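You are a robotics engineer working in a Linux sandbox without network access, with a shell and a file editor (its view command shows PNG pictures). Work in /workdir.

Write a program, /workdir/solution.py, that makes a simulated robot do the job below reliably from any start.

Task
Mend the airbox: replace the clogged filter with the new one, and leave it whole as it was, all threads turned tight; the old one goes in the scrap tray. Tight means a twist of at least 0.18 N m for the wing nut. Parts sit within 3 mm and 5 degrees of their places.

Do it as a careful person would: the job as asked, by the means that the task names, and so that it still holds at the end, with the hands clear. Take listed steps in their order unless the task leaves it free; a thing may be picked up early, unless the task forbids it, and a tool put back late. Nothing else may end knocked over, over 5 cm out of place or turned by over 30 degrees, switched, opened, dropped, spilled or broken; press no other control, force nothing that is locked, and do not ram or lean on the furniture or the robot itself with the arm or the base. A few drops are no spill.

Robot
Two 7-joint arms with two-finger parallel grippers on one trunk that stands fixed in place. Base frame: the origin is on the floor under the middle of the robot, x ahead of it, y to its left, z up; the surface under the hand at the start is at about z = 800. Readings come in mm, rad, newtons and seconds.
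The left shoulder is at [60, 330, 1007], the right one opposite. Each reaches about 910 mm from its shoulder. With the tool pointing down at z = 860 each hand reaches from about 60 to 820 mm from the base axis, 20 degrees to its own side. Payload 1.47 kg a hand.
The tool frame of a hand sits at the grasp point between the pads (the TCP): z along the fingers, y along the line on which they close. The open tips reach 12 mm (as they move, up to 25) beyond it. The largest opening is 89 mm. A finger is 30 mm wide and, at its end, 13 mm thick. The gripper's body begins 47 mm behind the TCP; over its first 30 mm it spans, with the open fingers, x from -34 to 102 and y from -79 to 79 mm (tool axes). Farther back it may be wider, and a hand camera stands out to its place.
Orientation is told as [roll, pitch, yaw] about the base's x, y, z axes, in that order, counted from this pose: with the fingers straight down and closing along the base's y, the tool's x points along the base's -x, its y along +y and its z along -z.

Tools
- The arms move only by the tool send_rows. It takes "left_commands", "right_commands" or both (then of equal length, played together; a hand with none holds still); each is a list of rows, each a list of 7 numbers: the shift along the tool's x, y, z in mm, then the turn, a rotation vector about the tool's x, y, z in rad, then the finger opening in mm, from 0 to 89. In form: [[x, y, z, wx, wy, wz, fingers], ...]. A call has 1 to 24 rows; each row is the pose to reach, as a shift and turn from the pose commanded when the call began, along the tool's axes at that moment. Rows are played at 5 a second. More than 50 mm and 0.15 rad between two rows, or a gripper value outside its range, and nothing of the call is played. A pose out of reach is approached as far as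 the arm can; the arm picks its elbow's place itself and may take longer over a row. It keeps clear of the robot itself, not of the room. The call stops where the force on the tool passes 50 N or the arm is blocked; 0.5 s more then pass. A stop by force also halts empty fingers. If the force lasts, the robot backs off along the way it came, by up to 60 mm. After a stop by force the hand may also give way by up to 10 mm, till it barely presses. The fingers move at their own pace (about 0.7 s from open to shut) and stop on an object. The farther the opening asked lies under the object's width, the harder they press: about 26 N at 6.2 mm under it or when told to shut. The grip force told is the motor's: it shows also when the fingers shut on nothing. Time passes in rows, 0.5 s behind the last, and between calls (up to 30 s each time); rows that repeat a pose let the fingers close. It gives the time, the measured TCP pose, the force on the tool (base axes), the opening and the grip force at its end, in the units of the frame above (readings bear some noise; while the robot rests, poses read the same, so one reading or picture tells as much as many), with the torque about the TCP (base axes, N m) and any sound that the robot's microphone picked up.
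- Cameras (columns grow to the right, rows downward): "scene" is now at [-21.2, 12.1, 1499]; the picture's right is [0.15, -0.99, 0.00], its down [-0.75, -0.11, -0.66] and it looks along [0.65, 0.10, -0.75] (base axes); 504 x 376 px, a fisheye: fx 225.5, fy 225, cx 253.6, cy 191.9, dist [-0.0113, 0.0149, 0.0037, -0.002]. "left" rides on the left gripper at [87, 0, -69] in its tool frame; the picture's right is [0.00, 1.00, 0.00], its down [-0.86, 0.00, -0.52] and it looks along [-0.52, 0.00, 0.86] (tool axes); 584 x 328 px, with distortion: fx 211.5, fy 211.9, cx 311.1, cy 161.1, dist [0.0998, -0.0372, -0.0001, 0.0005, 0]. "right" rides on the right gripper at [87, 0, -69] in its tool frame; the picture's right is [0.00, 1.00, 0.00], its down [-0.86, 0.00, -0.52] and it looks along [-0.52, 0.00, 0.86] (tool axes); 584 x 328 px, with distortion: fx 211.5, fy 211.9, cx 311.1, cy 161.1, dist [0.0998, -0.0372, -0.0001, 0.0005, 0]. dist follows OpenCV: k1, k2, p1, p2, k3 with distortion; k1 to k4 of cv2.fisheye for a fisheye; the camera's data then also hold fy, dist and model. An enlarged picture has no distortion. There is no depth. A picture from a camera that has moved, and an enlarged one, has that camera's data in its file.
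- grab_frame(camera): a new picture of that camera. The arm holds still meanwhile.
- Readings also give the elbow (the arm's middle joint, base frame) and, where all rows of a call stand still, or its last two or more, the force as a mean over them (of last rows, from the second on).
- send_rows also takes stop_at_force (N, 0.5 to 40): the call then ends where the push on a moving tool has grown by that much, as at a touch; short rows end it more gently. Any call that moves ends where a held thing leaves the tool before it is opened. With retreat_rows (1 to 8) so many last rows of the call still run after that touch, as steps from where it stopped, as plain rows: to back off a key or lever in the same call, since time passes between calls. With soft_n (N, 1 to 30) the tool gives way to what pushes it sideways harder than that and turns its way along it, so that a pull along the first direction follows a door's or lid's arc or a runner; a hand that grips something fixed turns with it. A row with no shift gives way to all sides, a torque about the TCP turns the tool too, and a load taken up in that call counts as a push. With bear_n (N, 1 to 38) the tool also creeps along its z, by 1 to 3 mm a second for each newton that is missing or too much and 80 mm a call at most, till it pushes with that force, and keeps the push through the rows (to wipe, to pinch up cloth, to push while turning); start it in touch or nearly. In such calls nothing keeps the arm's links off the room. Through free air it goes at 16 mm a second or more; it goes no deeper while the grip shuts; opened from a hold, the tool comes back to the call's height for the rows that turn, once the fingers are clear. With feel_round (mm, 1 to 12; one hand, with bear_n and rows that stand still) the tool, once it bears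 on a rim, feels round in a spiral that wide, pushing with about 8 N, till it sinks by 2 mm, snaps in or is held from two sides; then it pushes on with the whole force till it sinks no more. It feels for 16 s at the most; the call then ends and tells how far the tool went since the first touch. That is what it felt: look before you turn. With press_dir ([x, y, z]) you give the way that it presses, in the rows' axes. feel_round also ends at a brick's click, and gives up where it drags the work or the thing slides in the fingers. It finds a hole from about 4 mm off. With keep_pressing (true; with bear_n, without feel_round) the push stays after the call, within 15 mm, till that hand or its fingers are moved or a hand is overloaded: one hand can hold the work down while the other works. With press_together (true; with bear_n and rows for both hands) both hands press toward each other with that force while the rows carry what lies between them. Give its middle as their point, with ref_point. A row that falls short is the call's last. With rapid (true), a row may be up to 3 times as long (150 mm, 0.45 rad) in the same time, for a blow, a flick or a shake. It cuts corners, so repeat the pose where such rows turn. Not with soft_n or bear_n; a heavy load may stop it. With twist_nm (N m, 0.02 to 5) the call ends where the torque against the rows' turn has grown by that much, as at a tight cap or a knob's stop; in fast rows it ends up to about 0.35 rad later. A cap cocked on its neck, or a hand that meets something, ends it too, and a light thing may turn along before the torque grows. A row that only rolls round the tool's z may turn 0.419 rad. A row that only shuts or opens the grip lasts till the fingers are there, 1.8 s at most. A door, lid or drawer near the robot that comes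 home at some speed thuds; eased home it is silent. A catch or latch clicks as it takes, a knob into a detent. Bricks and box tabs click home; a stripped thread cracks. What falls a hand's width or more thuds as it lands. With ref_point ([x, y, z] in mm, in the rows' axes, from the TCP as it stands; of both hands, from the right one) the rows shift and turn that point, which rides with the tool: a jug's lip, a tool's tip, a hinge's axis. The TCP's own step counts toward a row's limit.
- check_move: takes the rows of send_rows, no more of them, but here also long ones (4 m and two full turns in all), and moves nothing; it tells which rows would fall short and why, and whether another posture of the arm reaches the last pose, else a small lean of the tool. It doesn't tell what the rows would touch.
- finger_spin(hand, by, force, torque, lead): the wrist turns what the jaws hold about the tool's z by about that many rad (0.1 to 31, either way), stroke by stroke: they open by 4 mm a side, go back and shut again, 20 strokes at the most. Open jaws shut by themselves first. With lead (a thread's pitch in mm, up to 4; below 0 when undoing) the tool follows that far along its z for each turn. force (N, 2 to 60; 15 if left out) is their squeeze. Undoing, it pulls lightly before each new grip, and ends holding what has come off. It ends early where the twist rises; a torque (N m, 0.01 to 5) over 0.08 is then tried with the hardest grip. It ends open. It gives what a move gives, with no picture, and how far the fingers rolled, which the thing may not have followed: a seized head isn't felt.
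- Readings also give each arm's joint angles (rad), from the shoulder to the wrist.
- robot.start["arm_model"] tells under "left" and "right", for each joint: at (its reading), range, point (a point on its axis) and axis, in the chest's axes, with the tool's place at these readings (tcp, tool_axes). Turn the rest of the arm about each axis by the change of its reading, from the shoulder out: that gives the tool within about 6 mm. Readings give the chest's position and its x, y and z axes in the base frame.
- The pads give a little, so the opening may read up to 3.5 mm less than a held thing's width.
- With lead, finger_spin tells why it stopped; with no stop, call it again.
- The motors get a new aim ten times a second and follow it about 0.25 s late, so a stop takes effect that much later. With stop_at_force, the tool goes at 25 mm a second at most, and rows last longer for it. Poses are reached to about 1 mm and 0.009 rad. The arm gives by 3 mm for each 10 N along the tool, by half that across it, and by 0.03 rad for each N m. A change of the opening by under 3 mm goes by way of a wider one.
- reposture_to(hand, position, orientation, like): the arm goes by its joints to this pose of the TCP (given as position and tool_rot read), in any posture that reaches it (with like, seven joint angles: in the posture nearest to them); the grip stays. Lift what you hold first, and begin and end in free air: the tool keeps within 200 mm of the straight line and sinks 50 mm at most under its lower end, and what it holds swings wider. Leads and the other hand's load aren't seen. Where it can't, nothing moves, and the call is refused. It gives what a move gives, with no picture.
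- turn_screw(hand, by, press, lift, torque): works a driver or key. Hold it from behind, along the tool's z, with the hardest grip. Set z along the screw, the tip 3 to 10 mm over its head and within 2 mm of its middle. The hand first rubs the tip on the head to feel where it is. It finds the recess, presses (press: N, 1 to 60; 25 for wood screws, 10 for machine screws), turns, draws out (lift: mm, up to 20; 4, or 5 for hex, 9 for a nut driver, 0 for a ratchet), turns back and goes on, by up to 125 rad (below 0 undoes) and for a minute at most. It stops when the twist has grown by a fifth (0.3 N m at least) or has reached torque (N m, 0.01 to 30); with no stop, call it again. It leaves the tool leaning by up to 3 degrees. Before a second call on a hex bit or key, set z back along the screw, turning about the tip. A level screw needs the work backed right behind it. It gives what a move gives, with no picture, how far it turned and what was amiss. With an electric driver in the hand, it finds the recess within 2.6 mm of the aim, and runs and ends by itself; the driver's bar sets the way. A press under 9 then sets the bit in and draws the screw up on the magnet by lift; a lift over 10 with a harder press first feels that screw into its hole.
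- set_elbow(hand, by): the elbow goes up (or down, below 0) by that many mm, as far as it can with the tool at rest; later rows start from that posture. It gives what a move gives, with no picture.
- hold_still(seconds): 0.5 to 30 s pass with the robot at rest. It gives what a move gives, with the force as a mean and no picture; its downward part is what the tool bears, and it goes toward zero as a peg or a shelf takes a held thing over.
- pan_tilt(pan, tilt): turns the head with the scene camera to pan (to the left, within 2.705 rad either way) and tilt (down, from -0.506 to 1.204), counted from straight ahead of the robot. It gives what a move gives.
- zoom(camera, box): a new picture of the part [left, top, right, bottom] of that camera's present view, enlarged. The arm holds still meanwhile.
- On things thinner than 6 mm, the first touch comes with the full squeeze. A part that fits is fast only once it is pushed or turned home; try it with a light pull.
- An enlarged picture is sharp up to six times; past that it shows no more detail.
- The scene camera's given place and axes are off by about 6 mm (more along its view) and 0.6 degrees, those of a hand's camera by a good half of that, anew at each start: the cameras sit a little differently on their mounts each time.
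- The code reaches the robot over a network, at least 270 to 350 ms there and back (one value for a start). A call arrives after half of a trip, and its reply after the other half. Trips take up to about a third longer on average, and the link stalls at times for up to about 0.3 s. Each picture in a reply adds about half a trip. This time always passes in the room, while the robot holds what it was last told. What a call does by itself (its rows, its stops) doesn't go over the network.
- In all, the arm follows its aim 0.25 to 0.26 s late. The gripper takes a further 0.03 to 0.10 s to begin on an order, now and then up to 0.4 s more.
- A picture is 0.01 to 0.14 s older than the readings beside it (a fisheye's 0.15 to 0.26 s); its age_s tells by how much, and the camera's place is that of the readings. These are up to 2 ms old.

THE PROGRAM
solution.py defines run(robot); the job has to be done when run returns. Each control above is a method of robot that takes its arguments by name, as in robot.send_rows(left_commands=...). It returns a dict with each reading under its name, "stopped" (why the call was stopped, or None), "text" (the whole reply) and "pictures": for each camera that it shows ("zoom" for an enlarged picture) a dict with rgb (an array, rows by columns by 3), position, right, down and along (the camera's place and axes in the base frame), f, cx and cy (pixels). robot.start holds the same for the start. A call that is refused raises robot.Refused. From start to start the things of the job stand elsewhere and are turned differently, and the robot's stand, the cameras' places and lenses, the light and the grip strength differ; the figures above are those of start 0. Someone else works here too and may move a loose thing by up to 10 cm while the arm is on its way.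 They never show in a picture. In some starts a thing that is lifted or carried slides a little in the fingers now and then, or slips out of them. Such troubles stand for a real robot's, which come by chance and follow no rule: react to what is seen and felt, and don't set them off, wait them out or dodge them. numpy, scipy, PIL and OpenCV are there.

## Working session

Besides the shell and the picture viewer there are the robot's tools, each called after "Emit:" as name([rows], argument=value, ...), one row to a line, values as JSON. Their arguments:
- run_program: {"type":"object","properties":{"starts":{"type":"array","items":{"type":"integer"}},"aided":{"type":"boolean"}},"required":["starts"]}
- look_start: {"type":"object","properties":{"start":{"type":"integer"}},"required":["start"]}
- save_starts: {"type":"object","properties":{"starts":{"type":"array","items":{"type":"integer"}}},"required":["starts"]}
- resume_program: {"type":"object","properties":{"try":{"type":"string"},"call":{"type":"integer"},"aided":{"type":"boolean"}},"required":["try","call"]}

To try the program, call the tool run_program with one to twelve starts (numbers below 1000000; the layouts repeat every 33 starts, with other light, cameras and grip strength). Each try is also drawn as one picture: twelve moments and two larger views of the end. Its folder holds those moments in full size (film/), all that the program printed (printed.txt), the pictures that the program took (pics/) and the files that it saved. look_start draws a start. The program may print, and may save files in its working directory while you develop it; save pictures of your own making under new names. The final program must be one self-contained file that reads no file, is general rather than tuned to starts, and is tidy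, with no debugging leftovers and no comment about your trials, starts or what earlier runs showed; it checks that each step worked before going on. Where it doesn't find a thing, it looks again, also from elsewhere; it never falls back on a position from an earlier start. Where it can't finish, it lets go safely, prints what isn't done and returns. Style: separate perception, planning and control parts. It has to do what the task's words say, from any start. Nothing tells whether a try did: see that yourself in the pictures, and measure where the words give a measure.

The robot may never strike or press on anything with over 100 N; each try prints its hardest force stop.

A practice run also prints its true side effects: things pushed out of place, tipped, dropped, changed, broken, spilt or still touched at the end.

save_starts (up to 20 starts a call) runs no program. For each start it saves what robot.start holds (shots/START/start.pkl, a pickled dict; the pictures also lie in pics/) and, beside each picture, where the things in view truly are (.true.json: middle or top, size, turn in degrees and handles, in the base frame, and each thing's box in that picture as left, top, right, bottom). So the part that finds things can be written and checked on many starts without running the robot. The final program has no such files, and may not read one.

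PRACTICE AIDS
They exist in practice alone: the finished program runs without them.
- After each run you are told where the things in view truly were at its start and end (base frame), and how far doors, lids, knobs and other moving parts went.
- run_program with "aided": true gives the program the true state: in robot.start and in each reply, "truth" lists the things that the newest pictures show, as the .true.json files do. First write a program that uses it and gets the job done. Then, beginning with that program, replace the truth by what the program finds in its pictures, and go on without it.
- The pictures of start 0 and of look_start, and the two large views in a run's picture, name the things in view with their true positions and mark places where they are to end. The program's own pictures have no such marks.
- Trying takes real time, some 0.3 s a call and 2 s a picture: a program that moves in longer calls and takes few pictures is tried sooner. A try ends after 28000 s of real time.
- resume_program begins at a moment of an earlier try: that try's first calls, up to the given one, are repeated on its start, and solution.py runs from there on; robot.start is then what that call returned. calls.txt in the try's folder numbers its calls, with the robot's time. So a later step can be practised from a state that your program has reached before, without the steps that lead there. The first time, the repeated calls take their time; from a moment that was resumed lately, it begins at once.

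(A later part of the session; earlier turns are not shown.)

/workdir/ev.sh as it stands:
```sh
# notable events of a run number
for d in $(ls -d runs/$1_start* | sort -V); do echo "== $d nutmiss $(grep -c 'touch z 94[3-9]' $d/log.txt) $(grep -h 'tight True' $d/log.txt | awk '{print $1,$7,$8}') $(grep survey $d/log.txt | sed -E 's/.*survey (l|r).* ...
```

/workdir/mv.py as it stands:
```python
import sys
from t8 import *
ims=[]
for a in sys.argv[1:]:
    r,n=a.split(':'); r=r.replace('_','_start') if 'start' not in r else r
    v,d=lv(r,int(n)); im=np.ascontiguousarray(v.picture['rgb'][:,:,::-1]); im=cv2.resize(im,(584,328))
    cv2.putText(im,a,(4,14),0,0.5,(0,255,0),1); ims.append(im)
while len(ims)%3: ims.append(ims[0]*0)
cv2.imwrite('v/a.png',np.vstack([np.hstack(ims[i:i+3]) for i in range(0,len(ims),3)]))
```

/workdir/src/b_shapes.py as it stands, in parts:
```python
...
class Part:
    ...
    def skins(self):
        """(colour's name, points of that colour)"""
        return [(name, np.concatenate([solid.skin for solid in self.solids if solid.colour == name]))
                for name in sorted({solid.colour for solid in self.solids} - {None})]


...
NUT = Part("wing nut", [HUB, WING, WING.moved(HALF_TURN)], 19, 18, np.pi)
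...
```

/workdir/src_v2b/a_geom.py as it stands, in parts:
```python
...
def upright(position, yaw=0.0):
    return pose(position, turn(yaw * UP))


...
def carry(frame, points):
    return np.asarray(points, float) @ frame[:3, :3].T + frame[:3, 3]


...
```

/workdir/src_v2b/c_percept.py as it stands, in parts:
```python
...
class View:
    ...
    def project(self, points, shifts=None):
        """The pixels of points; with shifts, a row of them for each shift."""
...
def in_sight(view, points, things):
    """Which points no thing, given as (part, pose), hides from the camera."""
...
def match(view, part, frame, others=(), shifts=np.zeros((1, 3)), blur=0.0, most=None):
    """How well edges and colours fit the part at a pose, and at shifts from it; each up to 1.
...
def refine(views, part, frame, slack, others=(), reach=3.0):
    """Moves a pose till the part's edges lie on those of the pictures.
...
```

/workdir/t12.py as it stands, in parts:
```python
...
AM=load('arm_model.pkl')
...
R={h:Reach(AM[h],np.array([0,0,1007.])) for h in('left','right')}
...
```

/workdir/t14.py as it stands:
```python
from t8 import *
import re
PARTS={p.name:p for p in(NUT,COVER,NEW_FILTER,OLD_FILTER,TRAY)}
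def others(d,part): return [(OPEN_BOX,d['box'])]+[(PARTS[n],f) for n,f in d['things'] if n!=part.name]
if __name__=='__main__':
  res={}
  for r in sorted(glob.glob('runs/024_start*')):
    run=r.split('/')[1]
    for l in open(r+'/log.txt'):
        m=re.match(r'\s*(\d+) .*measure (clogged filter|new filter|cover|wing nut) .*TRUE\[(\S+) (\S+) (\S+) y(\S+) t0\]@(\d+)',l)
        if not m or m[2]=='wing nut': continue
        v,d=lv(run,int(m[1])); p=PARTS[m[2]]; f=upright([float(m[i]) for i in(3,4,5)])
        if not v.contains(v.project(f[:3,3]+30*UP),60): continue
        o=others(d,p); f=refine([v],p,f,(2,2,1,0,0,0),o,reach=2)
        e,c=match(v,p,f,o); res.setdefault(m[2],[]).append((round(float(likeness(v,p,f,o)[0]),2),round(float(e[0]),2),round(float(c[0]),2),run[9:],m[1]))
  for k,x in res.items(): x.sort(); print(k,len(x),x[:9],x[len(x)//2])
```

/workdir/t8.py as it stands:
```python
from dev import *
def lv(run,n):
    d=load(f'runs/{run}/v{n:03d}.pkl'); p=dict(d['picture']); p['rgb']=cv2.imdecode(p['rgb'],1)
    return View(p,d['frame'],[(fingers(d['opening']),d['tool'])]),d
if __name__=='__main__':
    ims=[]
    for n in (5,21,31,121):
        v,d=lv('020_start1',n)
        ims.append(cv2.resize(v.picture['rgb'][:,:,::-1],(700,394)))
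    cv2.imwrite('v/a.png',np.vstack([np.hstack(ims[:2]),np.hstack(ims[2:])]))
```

```bash
cd /workdir && bash ev.sh 026 "" 30; echo; cut -c1-220 runs/026_start35/log.txt | sed -n '75,400p'
```

```text
== runs/026_start34 nutmiss 0 306 -0.19 0.42] l n 7 res 0.6 edges [(135, 136)]
113 245.8 ! send_rows stopped in row 7 (left hand): the held thing left the tool ['heard: thud']
113 245.8 EXC put Astray the wing nut slipped out of the fingers
151 323.0 ! send_rows stopped in row 7 (left hand): the held thing left the tool 
151 323.0 EXC put Astray the cover slipped out of the fingers
== runs/026_start35 nutmiss 0  l n 9 res 0.6 edges [(135, 139)]
214 430.3 ! send_rows stopped in row 9 (left hand): the held thing left the tool 
214 430.3 EXC put Astray the wing nut slipped out of the fingers
223 470.9 EXC move OutOfReach no way to take the wing nut
242 521.8 EXC move OutOfReach no way to take the wing nut
264 559.5 EXC move OutOfReach no way to take the wing nut
283 596.4 EXC move OutOfReach no way to take the wing nut
304 631.4 EXC move OutOfReach no way to take the wing nut
323 668.8 EXC move OutOfReach no way to take the wing nut
345 705.6 EXC move OutOfReach no way to take the wing nut
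364 742.0 EXC move OutOfReach no way to take the wing nut
385 778.0 EXC move OutOfReach no way to take the wing nut
404 813.9 EXC move OutOfReach no way to take the wing nut
== runs/026_start36 nutmiss 0 299 -0.08 0.41] l n 9 res 0.4 edges [(135, 136), (-135, 352)]
121 260.5 measure wing nut None 0.35 guess [478.8 42.3 800.0 y-34 t0.0] TRUE[479 42 800 y146 t0]@121
121 260.5 EXC move Astray the wing nut isn't where it was
240 538.9 measure wing nut None 0.16 guess [479.1 41.3 799.9 y146 t0.0] TRUE[479 42 800 y146 t0]@240
== runs/026_start39 nutmiss 1 275 0.42] [ l n 9 res 0.7 edges [(135, 139)]
== runs/026_start41 nutmiss 1 267 0.51] [0.2 l n 9 res 0.6 edges [(134, 139), (-135, 355)]
== runs/026_start43 nutmiss 1 288 0.48] [ l n 9 res 0.3 edges [(135, 136), (135, 139)]
208 420.7 JUMP wing nut [444.0, 7.0, 809.0] -> [454.0, -45.0, 809.0] tilt 0
210 421.8 measure wing nut None 0.01 guess [443.1 8.0 799.9 y-40 t0.0] TRUE[454 -45 800 y123 t0]@210
212 426.4 EXC take Astray the fingers didn't close on the wing nut
== runs/026_start44 nutmiss 0 268 0.37] [-2.7 l n 9 res 1.0 edges [(135, 136), (-135, 352), (-135, 355)]
== runs/026_start46 nutmiss 0 270 0.37] [-0.5 l n 9 res 0.7 edges [(135, 136), (-135, 355)]
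== runs/026_start47 nutmiss 0 286 0.47] [1.8 r n 9 res 0.9 edges [(135, 139)]
== runs/026_start48 nutmiss 0 266 0.38] [ r n 9 res 0.4 edges [(135, 136)]
== runs/026_start51 nutmiss 0 286 0.47] [-1. l n 9 res 0.7 edges [(135, 139), (-134, 352)]
151 319.2 ! send_rows stopped in row 14 (left hand): the held thing left the tool 
151 319.2 EXC put Astray the clogged filter slipped out of the fingers
== runs/026_start53 nutmiss 5 296 0.46] [0.6 r n 9 res 0.6 edges [(135, 136)]

238 517.9     touch z 889.1 of 881.3 F [ 0.3 -0.6  0.4] TRUE[598 -125 800 y-135 t0]@238
240 520.8     PUT cover [597.6 -124.7 800.0 y-0 t0.0] TRUE[598 -125 800 y-135 t0]@240
242 521.8    measure cover [598.1 -125.2 799.9 y0 t0.2] 0.71 guess [597.6 -124.7 800.0 y-0 t0.0] TRUE[598 -125 800 y-135 t0]@242
242 521.8    EXC move OutOfReach no way to take the wing nut
246 530.7     measure cover [597.7 -124.3 800.1 y0 t0.0] 0.71 guess [598.1 -125.2 800.0 y0 t0.0] TRUE[598 -125 800 y-135 t0]@246
250 536.4     measure cover [597.0 -124.5 800.7 y0 t0.0] 0.60 guess [597.7 -124.3 800.1 y0 t0.0] TRUE[598 -125 800 y-135 t0]@250
251 539.4    TOOK cover g0 tilt 10 wind 0.2 stretch 0.92 open 37.0 F [-0.8 -0.1 -0.5] q [0.674, 0.775, 0.058, 1.194, -0.084, 1.002, 0.225]
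253 542.7     in_hand cover d [ 0.24 -0.04 -0.41] rot [-0.02  0.48 -0.  ] [544.8 20.9 905.9 y-0 t0.5] 0.61 open 37.0 TRUE[545 21 905 y-135 t0]@253
259 553.7     touch z 925.2 of 915.0 F [ 0.   0.3 -0.7] TRUE[545 21 831 y-132 t0]@259
260 555.7     touch z 925.1 of 915.0 F [-0.4  0.4  1.1] TRUE[545 21 831 y-132 t0]@260
262 558.5     PUT cover [544.6 21.0 831.0 y0 t0.0] TRUE[545 21 831 y-132 t0]@262
264 559.5    measure cover [544.9 21.2 831.1 y-0 t0.1] 0.75 guess [544.6 21.0 831.0 y0 t0.0] TRUE[545 21 831 y-132 t0]@264
264 559.5    EXC move OutOfReach no way to take the wing nut
268 568.8     measure cover [544.6 21.1 831.2 y-0 t0.0] 0.74 guess [544.9 21.2 831.1 y-0 t0.0] TRUE[545 21 831 y-132 t0]@268
272 574.3     measure cover [545.2 20.1 831.0 y-0 t0.0] 0.60 guess [544.6 21.1 831.2 y-0 t0.0] TRUE[545 21 831 y-132 t0]@272
273 577.6    TOOK cover g0 tilt 10 wind 0.0 stretch 0.74 open 36.7 F [-0.5  0.3  0.9] q [0.515, 0.271, 0.059, 1.885, -0.037, 0.812, 0.066]
276 582.9     in_hand cover d [ 0.52 -0.04  0.45] rot [-0.03 -0.06 -0.  ] [598.1 -124.9 889.6 y-0 t0.1] 0.63 open 36.7 TRUE[598 -127 888 y-131 t0]@276
279 592.5     touch z 890.3 of 881.8 F [ 0.4  0.1 -0.5] TRUE[598 -125 800 y-131 t0]@279
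281 595.4     PUT cover [597.6 -124.7 800.0 y-0 t0.0] TRUE[598 -125 800 y-131 t0]@281
283 596.4    measure cover [598.0 -124.6 799.9 y0 t0.1] 0.74 guess [597.6 -124.7 800.0 y-0 t0.0] TRUE[598 -125 800 y-131 t0]@283
283 596.4    EXC move OutOfReach no way to take the wing nut
287 604.2     measure cover [598.0 -124.6 800.0 y0 t0.0] 0.73 guess [598.0 -124.6 800.0 y0 t0.0] TRUE[598 -125 800 y-131 t0]@287
291 609.8     measure cover [597.4 -124.5 800.0 y0 t0.0] 0.62 guess [598.0 -124.6 800.0 y0 t0.0] TRUE[598 -125 800 y-131 t0]@291
292 612.8    TOOK cover g0 tilt 10 wind 0.2 stretch 0.92 open 36.3 F [-0.4 -0.4  0.3] q [0.654, 0.777, 0.091, 1.189, -0.117, 1.007, 0.241]
294 616.1     in_hand cover d [ 0.07 -0.02 -0.07] rot [-0.04  0.37 -0.  ] [544.7 21.0 905.5 y-0 t0.4] 0.64 open 36.3 TRUE[544 22 904 y-131 t0]@294
300 627.7     touch z 921.4 of 915.4 F [-0.2  0.   1.2] TRUE[544 21 831 y-131 t0]@300
302 630.4     PUT cover [544.6 21.0 831.0 y0 t0.0] TRUE[544 21 831 y-131 t0]@302
304 631.4    measure cover [544.3 21.3 831.0 y-0 t0.1] 0.72 guess [544.6 21.0 831.0 y0 t0.0] TRUE[544 21 831 y-131 t0]@304
304 631.4    EXC move OutOfReach no way to take the wing nut
308 641.7     measure cover [544.2 20.6 830.9 y-0 t0.0] 0.73 guess [544.3 21.3 831.0 y-0 t0.0] TRUE[544 21 831 y-131 t0]@308
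312 647.4     measure cover [543.7 20.5 831.0 y-0 t0.0] 0.60 guess [544.2 20.6 830.9 y-0 t0.0] TRUE[544 21 831 y-131 t0]@312
313 650.4    TOOK cover g0 tilt 10 wind 0.0 stretch 0.74 open 37.1 F [-0.5 -0.4  0.1] q [0.483, 0.278, 0.094, 1.876, -0.045, 0.819, 0.073]
316 655.8     in_hand cover d [ 0. -0.  0.] rot [0. 0. 0.] [597.6 -124.7 890.0 y-0 t0.0] 0.60 open 37.1 TRUE[598 -126 890 y-131 t0]@316
319 665.0     touch z 889.3 of 881.4 F [ 0.2 -0.1  0.7] TRUE[598 -125 800 y-131 t0]@319
321 667.7     PUT cover [597.6 -124.7 800.0 y-0 t0.0] TRUE[598 -125 800 y-131 t0]@321
323 668.8    measure cover [598.7 -125.3 799.9 y-0 t0.2] 0.72 guess [597.6 -124.7 800.0 y-0 t0.0] TRUE[598 -125 800 y-131 t0]@323
323 668.8    EXC move OutOfReach no way to take the wing nut
327 676.7     measure cover [597.7 -124.6 800.0 y-0 t0.0] 0.72 guess [598.7 -125.3 800.0 y-0 t0.0] TRUE[598 -125 800 y-131 t0]@327
331 682.5     measure cover [597.8 -124.6 800.5 y-0 t0.0] 0.61 guess [597.7 -124.6 800.0 y-0 t0.0] TRUE[598 -125 800 y-131 t0]@331
332 685.3    TOOK cover g0 tilt 10 wind 0.2 stretch 0.92 open 36.7 F [-0.7  0.8  0.5] q [0.639, 0.777, 0.115, 1.192, -0.134, 1.007, 0.251]
334 688.6     in_hand cover d [ 0. -0.  0.] rot [0. 0. 0.] [544.6 21.0 905.4 y0 t0.0] 0.61 open 36.7 TRUE[546 20 905 y-131 t0]@334
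339 698.0     touch z 933.7 of 915.4 F [-1.3  1.3  1.2] TRUE[545 21 844 y-131 t0]@339
343 704.6     PUT cover [544.6 21.0 831.0 y0 t0.0] TRUE[545 21 831 y-131 t0]@343
345 705.6    measure cover [544.7 21.2 831.4 y-0 t0.0] 0.73 guess [544.6 21.0 831.0 y0 t0.0] TRUE[545 21 831 y-131 t0]@345
345 705.6    EXC move OutOfReach no way to take the wing nut
349 715.4     measure cover [545.2 21.2 831.2 y-0 t0.0] 0.73 guess [544.7 21.2 831.4 y-0 t0.0] TRUE[545 21 831 y-131 t0]@349
353 721.1     measure cover [544.7 20.7 831.6 y-0 t0.0] 0.61 guess [545.2 21.2 831.2 y-0 t0.0] TRUE[545 21 831 y-131 t0]@353
354 724.4    TOOK cover g0 tilt 10 wind 0.0 stretch 0.74 open 36.4 F [-0.2 -0.1  1. ] q [0.461, 0.276, 0.119, 1.883, -0.056, 0.812, 0.08]
357 729.4     in_hand cover d [-0.06 -0.05  3.16] rot [-0.04  0.26 -0.  ] [598.1 -124.9 886.9 y-0 t0.3] 0.61 open 36.4 TRUE[596 -125 887 y-131 t0]@357
360 738.2     touch z 892.8 of 884.6 F [-0.6 -0.3  0.3] TRUE[598 -125 800 y-131 t0]@360
362 740.9     PUT cover [597.6 -124.7 800.0 y-0 t0.0] TRUE[598 -125 800 y-131 t0]@362
364 742.0    measure cover [597.5 -124.6 800.7 y-0 t0.1] 0.73 guess [597.6 -124.7 800.0 y-0 t0.0] TRUE[598 -125 800 y-131 t0]@364
364 742.0    EXC move OutOfReach no way to take the wing nut
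368 750.3     measure cover [597.6 -124.5 799.9 y-0 t0.0] 0.73 guess [597.5 -124.6 800.0 y-0 t0.0] TRUE[598 -125 800 y-131 t0]@368
372 756.0     measure cover [597.3 -125.1 800.1 y-0 t0.0] 0.62 guess [597.6 -124.5 799.9 y-0 t0.0] TRUE[598 -125 800 y-131 t0]@372
373 759.0    TOOK cover g0 tilt 10 wind 0.2 stretch 0.92 open 36.4 F [-0.3 -0.2 -0.1] q [0.625, 0.777, 0.134, 1.19, -0.15, 1.011, 0.257]
375 762.5     in_hand cover d [ 0. -0.  0.] rot [0. 0. 0.] [544.6 21.0 905.4 y0 t0.0] 0.61 open 36.4 TRUE[545 22 904 y-131 t0]@375
381 774.1     touch z 920.9 of 915.4 F [ 0.2 -0.7  0.3] TRUE[545 21 831 y-131 t0]@381
383 776.9     PUT cover [544.6 21.0 831.0 y0 t0.0] TRUE[545 21 831 y-131 t0]@383
385 778.0    measure cover [545.4 20.6 831.2 y0 t0.2] 0.73 guess [544.6 21.0 831.0 y0 t0.0] TRUE[545 21 831 y-131 t0]@385
385 778.0    EXC move OutOfReach no way to take the wing nut
389 787.5     measure cover [545.1 21.4 831.1 y0 t0.0] 0.74 guess [545.4 20.6 831.2 y0 t0.0] TRUE[545 21 831 y-131 t0]@389
393 793.4     measure cover [544.3 21.4 831.5 y0 t0.0] 0.61 guess [545.1 21.4 831.1 y0 t0.0] TRUE[545 21 831 y-131 t0]@393
394 796.1    TOOK cover g0 tilt 10 wind 0.0 stretch 0.74 open 36.4 F [-0.7 -1.   1.2] q [0.442, 0.279, 0.14, 1.88, -0.063, 0.813, 0.086]
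397 801.4     in_hand cover d [ 0.19 -0.05 -0.33] rot [-0.02  0.51 -0.  ] [597.7 -124.7 890.4 y-0 t0.5] 0.64 open 36.4 TRUE[599 -125 891 y-130 t0]@397
400 810.1     touch z 891.3 of 881.1 F [ 1.2 -0.4 -0.5] TRUE[598 -126 800 y-131 t0]@400
402 812.8     PUT cover [597.6 -124.7 800.0 y0 t0.0] TRUE[598 -126 800 y-130 t0]@402
404 813.9    measure cover [598.5 -125.0 800.2 y-0 t0.3] 0.73 guess [597.6 -124.7 800.0 y0 t0.0] TRUE[598 -126 800 y-130 t0]@404
404 813.9    EXC move OutOfReach no way to take the wing nut
408 822.0     measure cover [598.0 -125.5 800.0 y-0 t0.0] 0.73 guess [598.5 -125.0 800.0 y-0 t0.0] TRUE[598 -126 800 y-130 t0]@408
412 827.5     measure cover [597.9 -125.9 800.1 y-0 t0.0] 0.63 guess [598.0 -125.5 800.0 y-0 t0.0] TRUE[598 -126 800 y-130 t0]@412
413 830.8    TOOK cover g0 tilt 10 wind 0.2 stretch 0.93 open 36.4 F [0.4 0.1 0. ] q [0.616, 0.78, 0.15, 1.187, -0.164, 1.011, 0.264]
415 834.2     in_hand cover d [ 0. -0.  0.] rot [0. 0. 0.] [544.6 21.0 905.4 y0 t0.0] 0.61 open 36.4 TRUE[544 21 905 y-130 t0]@415
420 843.9     touch z 932.1 of 915.4 F [-1.2  0.4 -1.3] TRUE[545 21 844 y-130 t0]@420
424 850.2     PUT cover [544.6 21.0 831.0 y0 t0.0] TRUE[545 21 831 y-130 t0]@424
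426 851.4    measure cover [545.1 20.9 831.3 y-0 t0.2] 0.72 guess [544.6 21.0 831.0 y0 t0.0] TRUE[545 21 831 y-130 t0]@426
428 856.0  END cpu 246 ['TRUE[615 127 796 y-19 t90]@428', 'TRUE[545 21 831 y-130 t0]@428', 'TRUE[545 21 830 y-153 t0]@428', 'TRUE[407 -138 804 y-135 t0]@428', 'TRUE[406 -138 800 y-166 t0]@428']
```

```bash
cd /workdir && cut -c1-200 runs/026_start35/log.txt | awk '$1>=205 && $1<=226'; cut -c1-200 runs/026_start36/log.txt | awk '($1>=112 && $1<=135) || ($1>=232 && $1<=246)'; cut -c1-200 runs/026_start43/log.txt | awk '$1>=203 && $1<=222';  cut -c1-200 runs/026_start34/log.txt | awk '$1>=110 && $1<=165'; ls runs/026_start35/v2[12]*; python3 mv.py 026_35:218 026_35:221 026_35:223 026_36:121 026_36:240 026_36:129
```

```text
208 416.2     measure wing nut [628.6 164.2 800.0 y164 t0.0] 0.77 guess [627.9 164.0 800.0 y164 t0.0] TRUE[628 164 800 y-16 t0]@208
212 424.2     measure wing nut [628.6 163.7 799.9 y164 t0.0] 0.72 guess [628.6 164.2 800.0 y164 t0.0] TRUE[628 164 800 y-16 t0]@212
213 427.5    TOOK wing nut g0 tilt 0 wind 0.0 stretch 0.80 open 15.0 F [-0.4  0.1 -0.5] q [0.367, 0.562, -0.099, 1.682, 0.07, 0.902, -0.038]
214 430.3     ! send_rows stopped in row 9 (left hand): the held thing left the tool; the commanded pose is now the measured one 
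214 430.3     EXC put Astray the wing nut slipped out of the fingers
223 470.9    pin wing nut [611.4 114.6 807.5 y161 t91.3] 0.72 guess [613.3 114.8 808.3 y162 t87.6] TRUE[615 127 796 y-19 t90]@223
223 470.9   find wing nut [611.4 114.6 807.5 y161 t91.3] TRUE[615 127 796 y-19 t90]@223
223 470.9    EXC move OutOfReach no way to take the wing nut
114 247.1     in_hand wing nut d [0. 0. 0.] rot [0. 0. 0.] [478.8 42.3 890.0 y-34 t0.0] 0.18 open 14.9 TRUE[479 42 890 y146 t0]@114
117 256.6     touch z 828.6 of 821.2 F [-1.1 -0.1  0.4] TRUE[479 42 800 y146 t0]@117
119 259.5     PUT wing nut [478.8 42.3 800.0 y-34 t0.0] TRUE[479 42 800 y146 t0]@119
121 260.5    measure wing nut None 0.35 guess [478.8 42.3 800.0 y-34 t0.0] TRUE[479 42 800 y146 t0]@121
121 260.5    EXC move Astray the wing nut isn't where it was
130 275.2    pin wing nut [479.1 40.9 799.6 y146 t0.6] 0.32 guess [478.8 40.9 799.9 y145 t0.0] TRUE[479 42 800 y146 t0]@130
232 526.1    measure cover [616.1 91.7 831.1 y0 t0.3] 0.71 guess [615.1 91.9 831.0 y0 t0.0] TRUE[616 92 831 y-135 t0]@232
236 531.6     measure wing nut [479.1 41.3 799.9 y146 t0.0] 0.47 guess [478.8 41.8 800.0 y145 t0.0] TRUE[479 42 800 y146 t0]@236
240 538.9     measure wing nut None 0.16 guess [479.1 41.3 799.9 y146 t0.0] TRUE[479 42 800 y146 t0]@240
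241 542.3    TOOK wing nut g0 tilt 0 wind 0.0 stretch 0.68 open 15.1 F [-0.6 -0.2 -0.4] q [0.595, 0.314, 0.009, 2.072, 0.0, 0.754, -0.002]
243 545.9     in_hand wing nut d [0. 0. 0.] rot [0. 0. 0.] [615.1 91.9 939.0 y146 t0.0] 0.20 open 15.1 TRUE[615 92 939 y146 t1]@243
206 413.8     measure wing nut [443.1 8.0 799.9 y-40 t0.0] 0.70 guess [443.0 7.8 800.0 y-40 t0.0] TRUE[444 7 800 y140 t0]@206
208 420.7      JUMP wing nut [444.0, 7.0, 809.0] -> [454.0, -45.0, 809.0] tilt 0
210 421.8     measure wing nut None 0.01 guess [443.1 8.0 799.9 y-40 t0.0] TRUE[454 -45 800 y123 t0]@210
212 426.4     EXC take Astray the fingers didn't close on the wing nut
221 441.5    pin wing nut [453.5 -44.0 800.0 y123 t0.7] 0.64 guess [453.1 -45.1 800.0 y122 t0.0] TRUE[454 -45 800 y123 t0]@221
221 441.5   find wing nut [453.5 -44.0 800.0 y123 t0.0] TRUE[454 -45 800 y123 t0]@221
110 238.1     measure wing nut [544.7 21.7 914.0 y54 t0.0] 0.61 guess [544.8 21.4 914.0 y54 t0.0] TRUE[544 22 914 y-126 t0]@110
111 241.0    TOOK wing nut g0 tilt 0 wind 1.5 stretch 0.82 open 14.8 F [-0.3 -0.1 -0.1] q [1.018, 0.422, -0.546, 1.627, 0.237, 1.159, 1.358]
113 245.8     ! send_rows stopped in row 7 (left hand): the held thing left the tool; the commanded pose is now the measured one ['heard: thud']
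113 245.8     EXC put Astray the wing nut slipped out of the fingers
122 259.6    pin wing nut [584.5 -46.3 797.9 y28 t0.2] 0.60 guess [585.8 -47.4 800.1 y29 t0.0] TRUE[585 -47 800 y28 t0]@122
122 259.6   find wing nut [584.5 -46.3 800.0 y28 t0.0] TRUE[585 -47 800 y28 t0]@122
126 274.0     measure wing nut [584.7 -47.1 800.0 y29 t0.0] 0.71 guess [584.5 -46.3 800.0 y28 t0.0] TRUE[585 -47 800 y28 t0]@126
130 281.0     measure wing nut [584.9 -46.9 799.9 y28 t0.0] 0.65 guess [584.7 -47.1 800.0 y29 t0.0] TRUE[585 -47 800 y28 t0]@130
131 283.4    TOOK wing nut g3 tilt 0 wind -0.4 stretch 0.90 open 37.0 F [ 0.3 -0.7  0.2] q [0.719, 0.78, -0.131, 1.321, 0.108, 1.044, -0.499]
133 289.1     in_hand wing nut d [-0.03  0.26  0.09] rot [-0.04 -0.08  2.79] [544.5 -123.6 890.0 y134 t0.1] 0.59 open 37.0 TRUE[545 -123 889 y137 t3]@133
136 297.8     touch z 828.0 of 819.4 F [ 0.2  0.3 -0.3] TRUE[544 -123 799 y140 t3]@136
138 300.5     PUT wing nut [544.3 -123.5 800.0 y137 t0.0] TRUE[544 -123 800 y140 t0]@138
140 301.6    measure wing nut [543.7 -124.0 799.4 y139 t0.4] 0.75 guess [544.3 -123.5 800.0 y137 t0.0] TRUE[544 -123 800 y140 t0]@140
144 311.3     measure cover [544.9 21.3 831.0 y-0 t0.0] 0.67 guess [544.3 21.5 831.0 y0 t0.0] TRUE[544 21 831 y-135 t0]@144
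148 316.5     measure cover [544.2 20.7 831.3 y0 t0.0] 0.57 guess [544.9 21.3 831.0 y-0 t0.0] TRUE[544 21 831 y-135 t0]@148
149 319.0    TOOK cover g0 tilt 10 wind 0.0 stretch 0.74 open 36.8 F [-1.  -0.8  0. ] q [0.826, 0.284, -0.281, 1.88, 0.099, 0.815, -0.024]
151 323.0     ! send_rows stopped in row 7 (left hand): the held thing left the tool; the commanded pose is now the measured one 
151 323.0     EXC put Astray the cover slipped out of the fingers
160 334.3    pin cover [545.9 24.2 835.2 y-0 t3.9] 0.71 guess [540.9 21.4 832.2 y0 t0.0] TRUE[545 23 833 y-136 t4]@160
160 334.3   find cover [545.9 24.2 835.2 y-0 t0.0] TRUE[545 23 833 y-136 t4]@160
164 343.2     measure cover [544.3 21.3 835.5 y-0 t0.0] 0.57 guess [545.9 24.2 835.2 y-0 t0.0] TRUE[545 23 833 y-136 t4]@164
runs/026_start35/v212.pkl
runs/026_start35/v217.pkl
runs/026_start35/v220.pkl
runs/026_start35/v223.pkl
runs/026_start35/v227.pklTraceback (most recent call last):
  File "/workdir/mv.py", line 6, in <module>
    v,d=lv(r,int(n)); im=np.ascontiguousarray(v.picture['rgb'][:,:,::-1]); im=cv2.resize(im,(584,328))
        ~~^^^^^^^^^^
  File "/workdir/t8.py", line 3, in lv
    d=load(f'runs/{run}/v{n:03d}.pkl'); p=dict(d['picture']); p['rgb']=cv2.imdecode(p['rgb'],1)
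  File "/workdir/dev.py", line 6, in load
    def load(f): return pickle.load(open(f,'rb'))
                                    ~~~~^^^^^^^^
FileNotFoundError: [Errno 2] No such file or directory: 'runs/026_start35/v218.pkl'
```

```bash
cd /workdir && ls runs/026_start36/v1[1-3]* ; python3 mv.py 026_35:217 026_35:220 026_35:223 026_36:121 026_36:240 026_36:130 026_36:114 026_36:236 026_36:243
```

```text
runs/026_start36/v110.pkl
runs/026_start36/v114.pkl
runs/026_start36/v121.pkl
runs/026_start36/v124.pkl
runs/026_start36/v127.pkl
runs/026_start36/v130.pkl
runs/026_start36/v133.pkl
runs/026_start36/v136.pkl
runs/026_start36/v139.pkl
```

View /workdir/v/a.png

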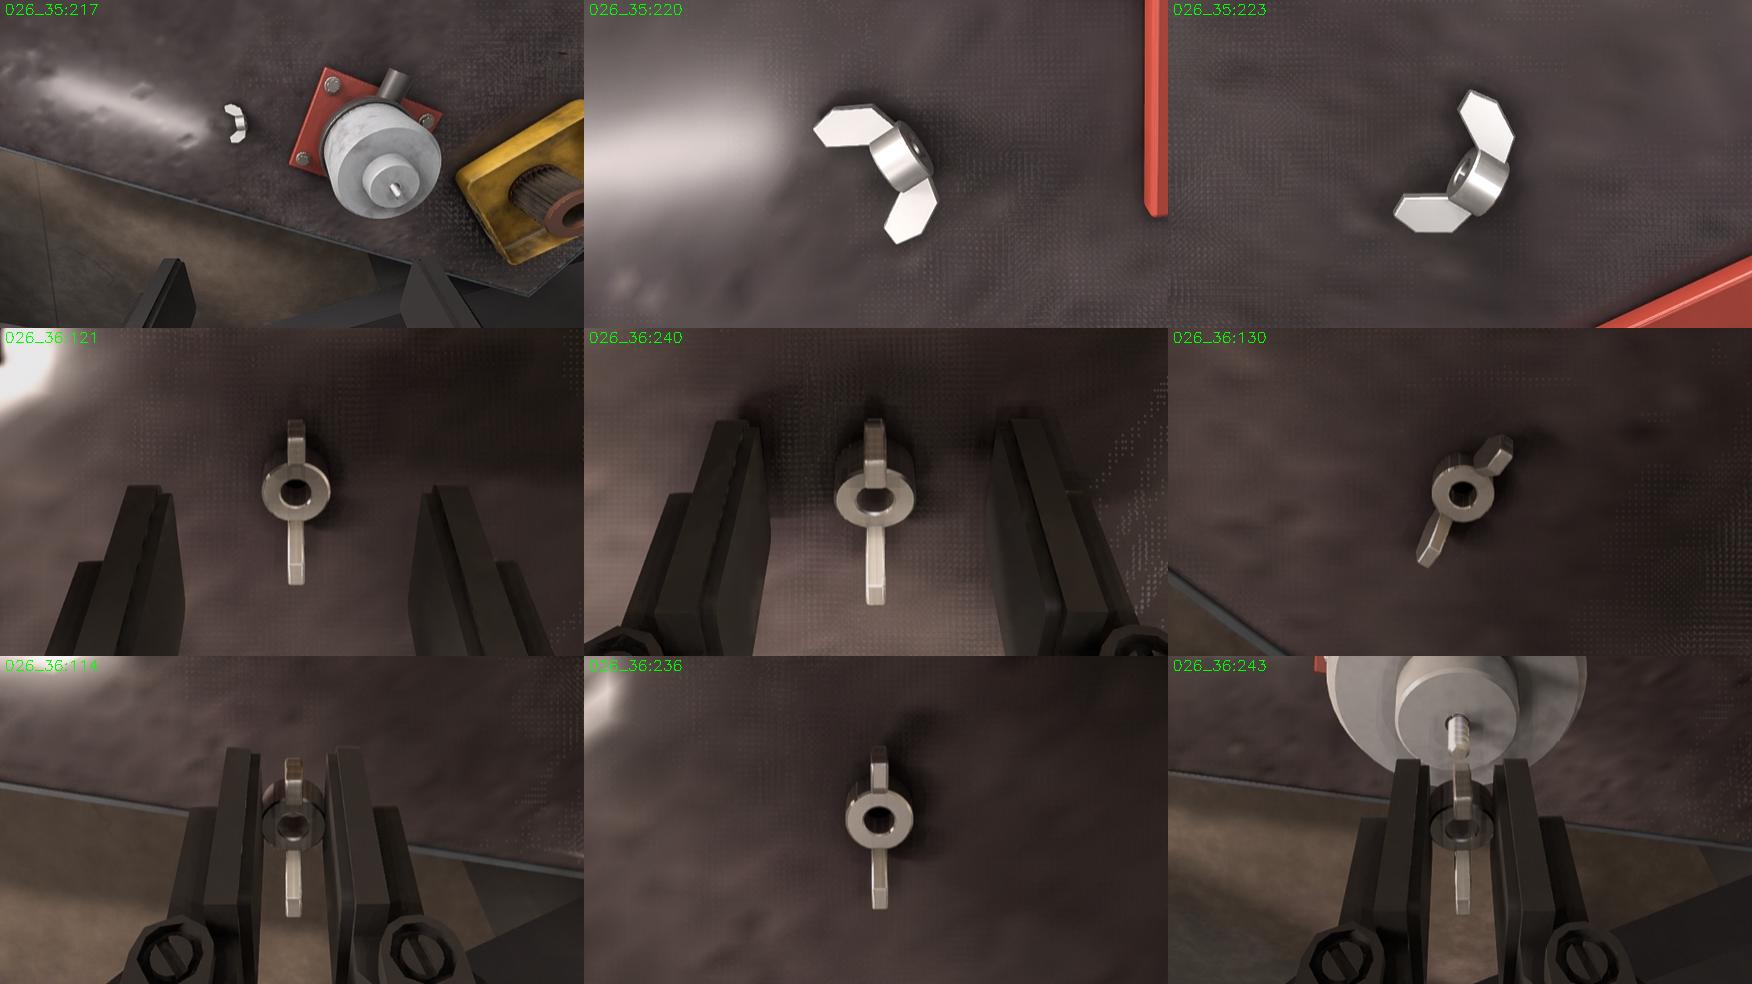

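```bash
cd /workdir && export OMP_NUM_THREADS=1 OPENBLAS_NUM_THREADS=1; cat > t18.py <<'E'
from t14 import *
for n,f in ((121,upright((478.8,42.3,800),np.radians(146))),(240,upright((479.1,41.3,800),np.radians(146))),(130,upright((479.1,40.9,800),np.radians(146))),(236,upright((479.1,41.3,800),np.radians(146)))):
    v,d=lv('026_start36',n); o=others(d,NUT); f=refine([v],NUT,f,(2,2,1,0,0,.1),o,reach=2)
    sk=carry(f,NUT.skins()[0][1]); sk=sk[in_sight(v,sk,[(NUT,f)])]
    px=v.project(sk).round().astype(int); c=v.picture['rgb'][px[:,1],px[:,0]]
    hsv=cv2.cvtColor(c[None].astype(np.float32)/255,cv2.COLOR_RGB2HSV)[0]
    print(n,match(v,NUT,f,o),np.percentile(hsv,[10,50,90],axis=0).round(2).tolist(),np.median(v.picture['rgb'].reshape(-1,3),0))
E
python3 t18.py; cut -c1-200 runs/026_start36/log.txt | awk '($1>=128 && $1<=145)'
```

```text
121 (array([0.666]), array([0.127])) [[8.14, 0.19, 0.09], [21.82, 0.25, 0.18], [31.43, 0.36, 0.44]] [52. 41. 39.]
240 (array([0.657]), array([0.071])) [[11.88, 0.18, 0.11], [18.75, 0.26, 0.15], [30.0, 0.32, 0.56]] [45. 37. 33.]
130 (array([0.649]), array([0.232])) [[15.0, 0.19, 0.1], [21.96, 0.23, 0.2], [28.31, 0.33, 0.46]] [51. 41. 38.]
236 (array([0.676]), array([0.246])) [[12.0, 0.16, 0.07], [22.5, 0.22, 0.21], [28.5, 0.35, 0.58]] [56. 45. 43.]
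130 275.2    pin wing nut [479.1 40.9 799.6 y146 t0.6] 0.32 guess [478.8 40.9 799.9 y145 t0.0] TRUE[479 42 800 y146 t0]@130
136 314.0    pin wing nut [478.8 40.0 814.1 y-40 t168.9] 0.31 guess [478.8 40.9 799.9 y145 t0.0] TRUE[479 42 800 y146 t0]@136
142 335.3    pin wing nut [479.2 39.6 816.3 y-39 t166.5] 0.33 guess [480.3 39.5 816.2 y-35 t174.9] TRUE[479 42 800 y146 t0]@142
```

```bash
cd /workdir && export OMP_NUM_THREADS=1 OPENBLAS_NUM_THREADS=1; python3 -c "
from t12 import *
print(vars(R['left'])); print(AM['left']['range'])
"; cut -c1-200 runs/026_start51/log.txt | awk '($1>=148 && $1<=185)'; cut -c1-200 runs/026_start36/log.txt | awk '($1>=142 && $1<=165)'; cat kin.py | head -50; grep -h -B1 -A3 "slipped" runs/02[46]_start*/log.txt | grep -E "stopped in row|find " | cut -c1-170
```

```text
{'shoulder': array([  60.,  330., 1007.]), 'behind': np.float64(246.81073), 'aside': np.float64(75.95232098443077), 'length': np.float64(648.8755988727917), 'first_sense': np.float64(-1.0), 'last_sense': np.float64(1.0)}
[[-3.05433, 3.05433], [-2.02458, 2.05949], [-3.05433, 3.05433], [-0.05236, 3.15905], [-3.05433, 3.05433], [-1.65806, 3.10669], [-3.05433, 3.05433]]
148 311.5     measure clogged filter [615.0 92.0 830.2 y-0 t0.0] 0.72 guess [615.3 92.1 830.3 y0 t0.0] TRUE[615 92 830 y-135 t0]@148
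149 314.0    TOOK clogged filter g0 tilt 0 wind 1.2 stretch 0.84 open 55.6 F [-0.1  0.1  1.1] q [0.778, 0.571, -0.476, 1.56, 0.286, 1.075, 1.018]
151 319.2     ! send_rows stopped in row 14 (left hand): the held thing left the tool; the commanded pose is now the measured one 
151 319.2     EXC put Astray the clogged filter slipped out of the fingers
160 332.3    pin clogged filter [543.1 10.7 800.8 y0 t1.0] 0.54 guess [543.8 11.1 799.8 y-0 t0.0] TRUE[544 11 800 y-135 t0]@160
160 332.3   find clogged filter [543.1 10.7 800.1 y0 t0.0] TRUE[544 11 800 y-135 t0]@160
164 339.0     measure clogged filter [544.6 11.3 800.2 y0 t0.0] 0.69 guess [543.1 10.7 800.1 y0 t0.0] TRUE[544 11 800 y-135 t0]@164
168 345.7     measure clogged filter [543.5 11.3 800.7 y0 t0.0] 0.66 guess [544.6 11.3 800.2 y0 t0.0] TRUE[544 11 800 y-135 t0]@168
169 348.2    TOOK clogged filter g0 tilt 0 wind 0.3 stretch 0.79 open 55.6 F [-0.6 -0.5  0.2] q [0.798, 0.494, -0.257, 1.724, 0.155, 0.939, 0.218]
171 351.5     in_hand clogged filter d [-0.17 -0.13 -0.59] rot [-0.06  0.55  0.  ] [463.5 -76.1 890.7 y60 t0.5] 0.65 open 55.6 TRUE[463 -76 890 y-75 t0]@171
173 353.9     measure scrap tray [463.9 -75.6 800.1 y45 t0.0] 0.58 guess [463.7 -76.1 800.1 y45 t0.0] TRUE[463 -75 800 y-135 t0]@173
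176 366.7     touch z 858.9 of 850.1 F [0.3 0.  0.1] TRUE[464 -77 804 y-75 t1]@176
178 369.4     PUT clogged filter [463.7 -76.1 804.1 y60 t0.0] TRUE[464 -77 804 y-75 t0]@178
180 370.6    measure clogged filter [463.8 -76.0 804.4 y60 t0.3] 0.80 guess [463.7 -76.1 804.1 y60 t0.0] TRUE[464 -77 804 y-75 t0]@180
184 379.2     measure new filter [734.8 191.1 800.3 y0 t0.0] 0.85 guess [735.1 190.8 800.1 y0 t0.0] TRUE[734 191 800 y-51 t0]@184
142 335.3    pin wing nut [479.2 39.6 816.3 y-39 t166.5] 0.33 guess [480.3 39.5 816.2 y-35 t174.9] TRUE[479 42 800 y146 t0]@142
151 361.8    pin wing nut [478.8 41.8 799.8 y145 t1.3] 0.52 guess [479.6 42.2 799.9 y143 t0.0] TRUE[479 42 800 y146 t0]@151
151 361.8   find wing nut [478.8 41.8 800.0 y145 t0.0] TRUE[479 42 800 y146 t0]@151
155 383.8     measure cover [614.8 92.5 831.2 y-0 t0.0] 0.70 guess [615.1 91.9 831.0 y0 t0.0] TRUE[615 92 831 y-135 t0]@155
159 389.1     measure cover [614.7 92.2 831.0 y0 t0.0] 0.57 guess [614.8 92.5 831.2 y-0 t0.0] TRUE[615 92 831 y-135 t0]@159
160 392.0    TOOK cover g0 tilt 10 wind -0.1 stretch 0.78 open 36.7 F [0.1 0.6 0. ] q [0.663, 0.38, -0.304, 1.749, 0.178, 0.86, -0.237]
163 397.0     in_hand cover d [ 0. -0.  0.] rot [0. 0. 0.] [664.7 -44.4 890.0 y-0 t0.0] 0.58 open 36.7 TRUE[665 -43 889 y-135 t0]@163
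import numpy as np
from scipy.spatial.transform import Rotation as Rot
def _rot(a,t):
    K=np.array([[0,-a[2],a[1]],[a[2],0,-a[0]],[-a[1],a[0],0]])
    return np.eye(3)+np.sin(t)*K+(1-np.cos(t))*K@K
class Kin:
    def __init__(s,m,chest):
        s.at=np.array(m['at']); s.lim=np.array(m['range']); s.pt=np.array(m['point'])+chest
        s.ax=np.array(m['axis']); s.ax/=np.linalg.norm(s.ax,axis=1)[:,None]
        s.tcp=np.array(m['tcp'])+chest; s.R=np.array(m['tool_axes']).T
    def fk(s,q):
        R=np.eye(3); t=np.zeros(3); P=[];A=[]
        for i in range(7):
            P.append(R@s.pt[i]+t); A.append(R@s.ax[i])
            Ri=_rot(s.ax[i],q[i]-s.at[i]); t=t+R@(s.pt[i]-Ri@s.pt[i]); R=R@Ri
        return R@s.tcp+t,R@s.R,np.array(P),np.array(A)
    def ik(s,p,R,q0,pref=None,it=80):
        q=np.array(q0,float); pref=q.copy() if pref is None else pref
        for k in range(it):
            x,Rx,P,A=s.fk(q)
            e=np.r_[(p-x)/300,Rot.from_matrix(R@Rx.T).as_rotvec()]
            J=np.r_[np.cross(A,x-P).T/300,A.T]
            Ji=J.T@np.linalg.inv(J@J.T+1e-4*np.eye(6))
            n=np.zeros(7); n[[2,4]]=pref[[2,4]]-q[[2,4]]
            dq=Ji@e+(np.eye(7)-Ji@J)@n*(0.5 if k<it-10 else 0)
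            dq*=min(1,0.3/np.abs(dq).max())
            q=q+dq; q[:6]=np.clip(q[:6],s.lim[:6,0],s.lim[:6,1])
            if np.abs(dq).max()<1e-4: break
        x,Rx,P,A=s.fk(q)
        return q,np.linalg.norm(p-x)+300*np.linalg.norm(Rot.from_matrix(R@Rx.T).as_rotvec())
212 406.6    ! send_rows stopped in row 8 (left hand): the held thing left the tool; the commanded pose is now the measured one 
119 249.7   find wing nut [472.2 67.8 800.0 y145 t0.0] TRUE[473 66 800 y145 t0]@119
188 368.3    ! send_rows stopped in row 9 (left hand): the held thing left the tool; the commanded pose is now the measured one ['heard: thud, thud']
132 267.9    ! send_rows stopped in row 9 (left hand): the held thing left the tool; the commanded pose is now the measured one 
114 234.4    ! send_rows stopped in row 11 (left hand): the held thing left the tool; the commanded pose is now the measured one 
121 248.8   find wing nut [445.8 297.7 800.0 y147 t0.0] TRUE[447 296 800 y147 t0]@121
143 280.0   find cover [523.5 406.1 800.0 y0 t0.0] TRUE[526 407 800 y-89 t0]@143
154 296.3    ! send_rows stopped in row 9 (left hand): the held thing left the tool; the commanded pose is now the measured one 
160 302.0   find clogged filter [369.2 348.2 829.6 y0 t0.0] TRUE[370 350 830 y-87 t0]@160
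128 266.1    ! send_rows stopped in row 8 (left hand): the held thing left the tool; the commanded pose is now the measured one 
134 272.3   find cover [650.6 127.7 836.3 y0 t0.0] TRUE[650 128 834 y-124 t3]@134
113 245.8     ! send_rows stopped in row 7 (left hand): the held thing left the tool; the commanded pose is now the measured one ['heard: thud']
122 259.6   find wing nut [584.5 -46.3 800.0 y28 t0.0] TRUE[585 -47 800 y28 t0]@122
151 323.0     ! send_rows stopped in row 7 (left hand): the held thing left the tool; the commanded pose is now the measured one 
160 334.3   find cover [545.9 24.2 835.2 y-0 t0.0] TRUE[545 23 833 y-136 t4]@160
214 430.3     ! send_rows stopped in row 9 (left hand): the held thing left the tool; the commanded pose is now the measured one 
223 470.9   find wing nut [611.4 114.6 807.5 y161 t91.3] TRUE[615 127 796 y-19 t90]@223
151 319.2     ! send_rows stopped in row 14 (left hand): the held thing left the tool; the commanded pose is now the measured one 
160 332.3   find clogged filter [543.1 10.7 800.1 y0 t0.0] TRUE[544 11 800 y-135 t0]@160
```

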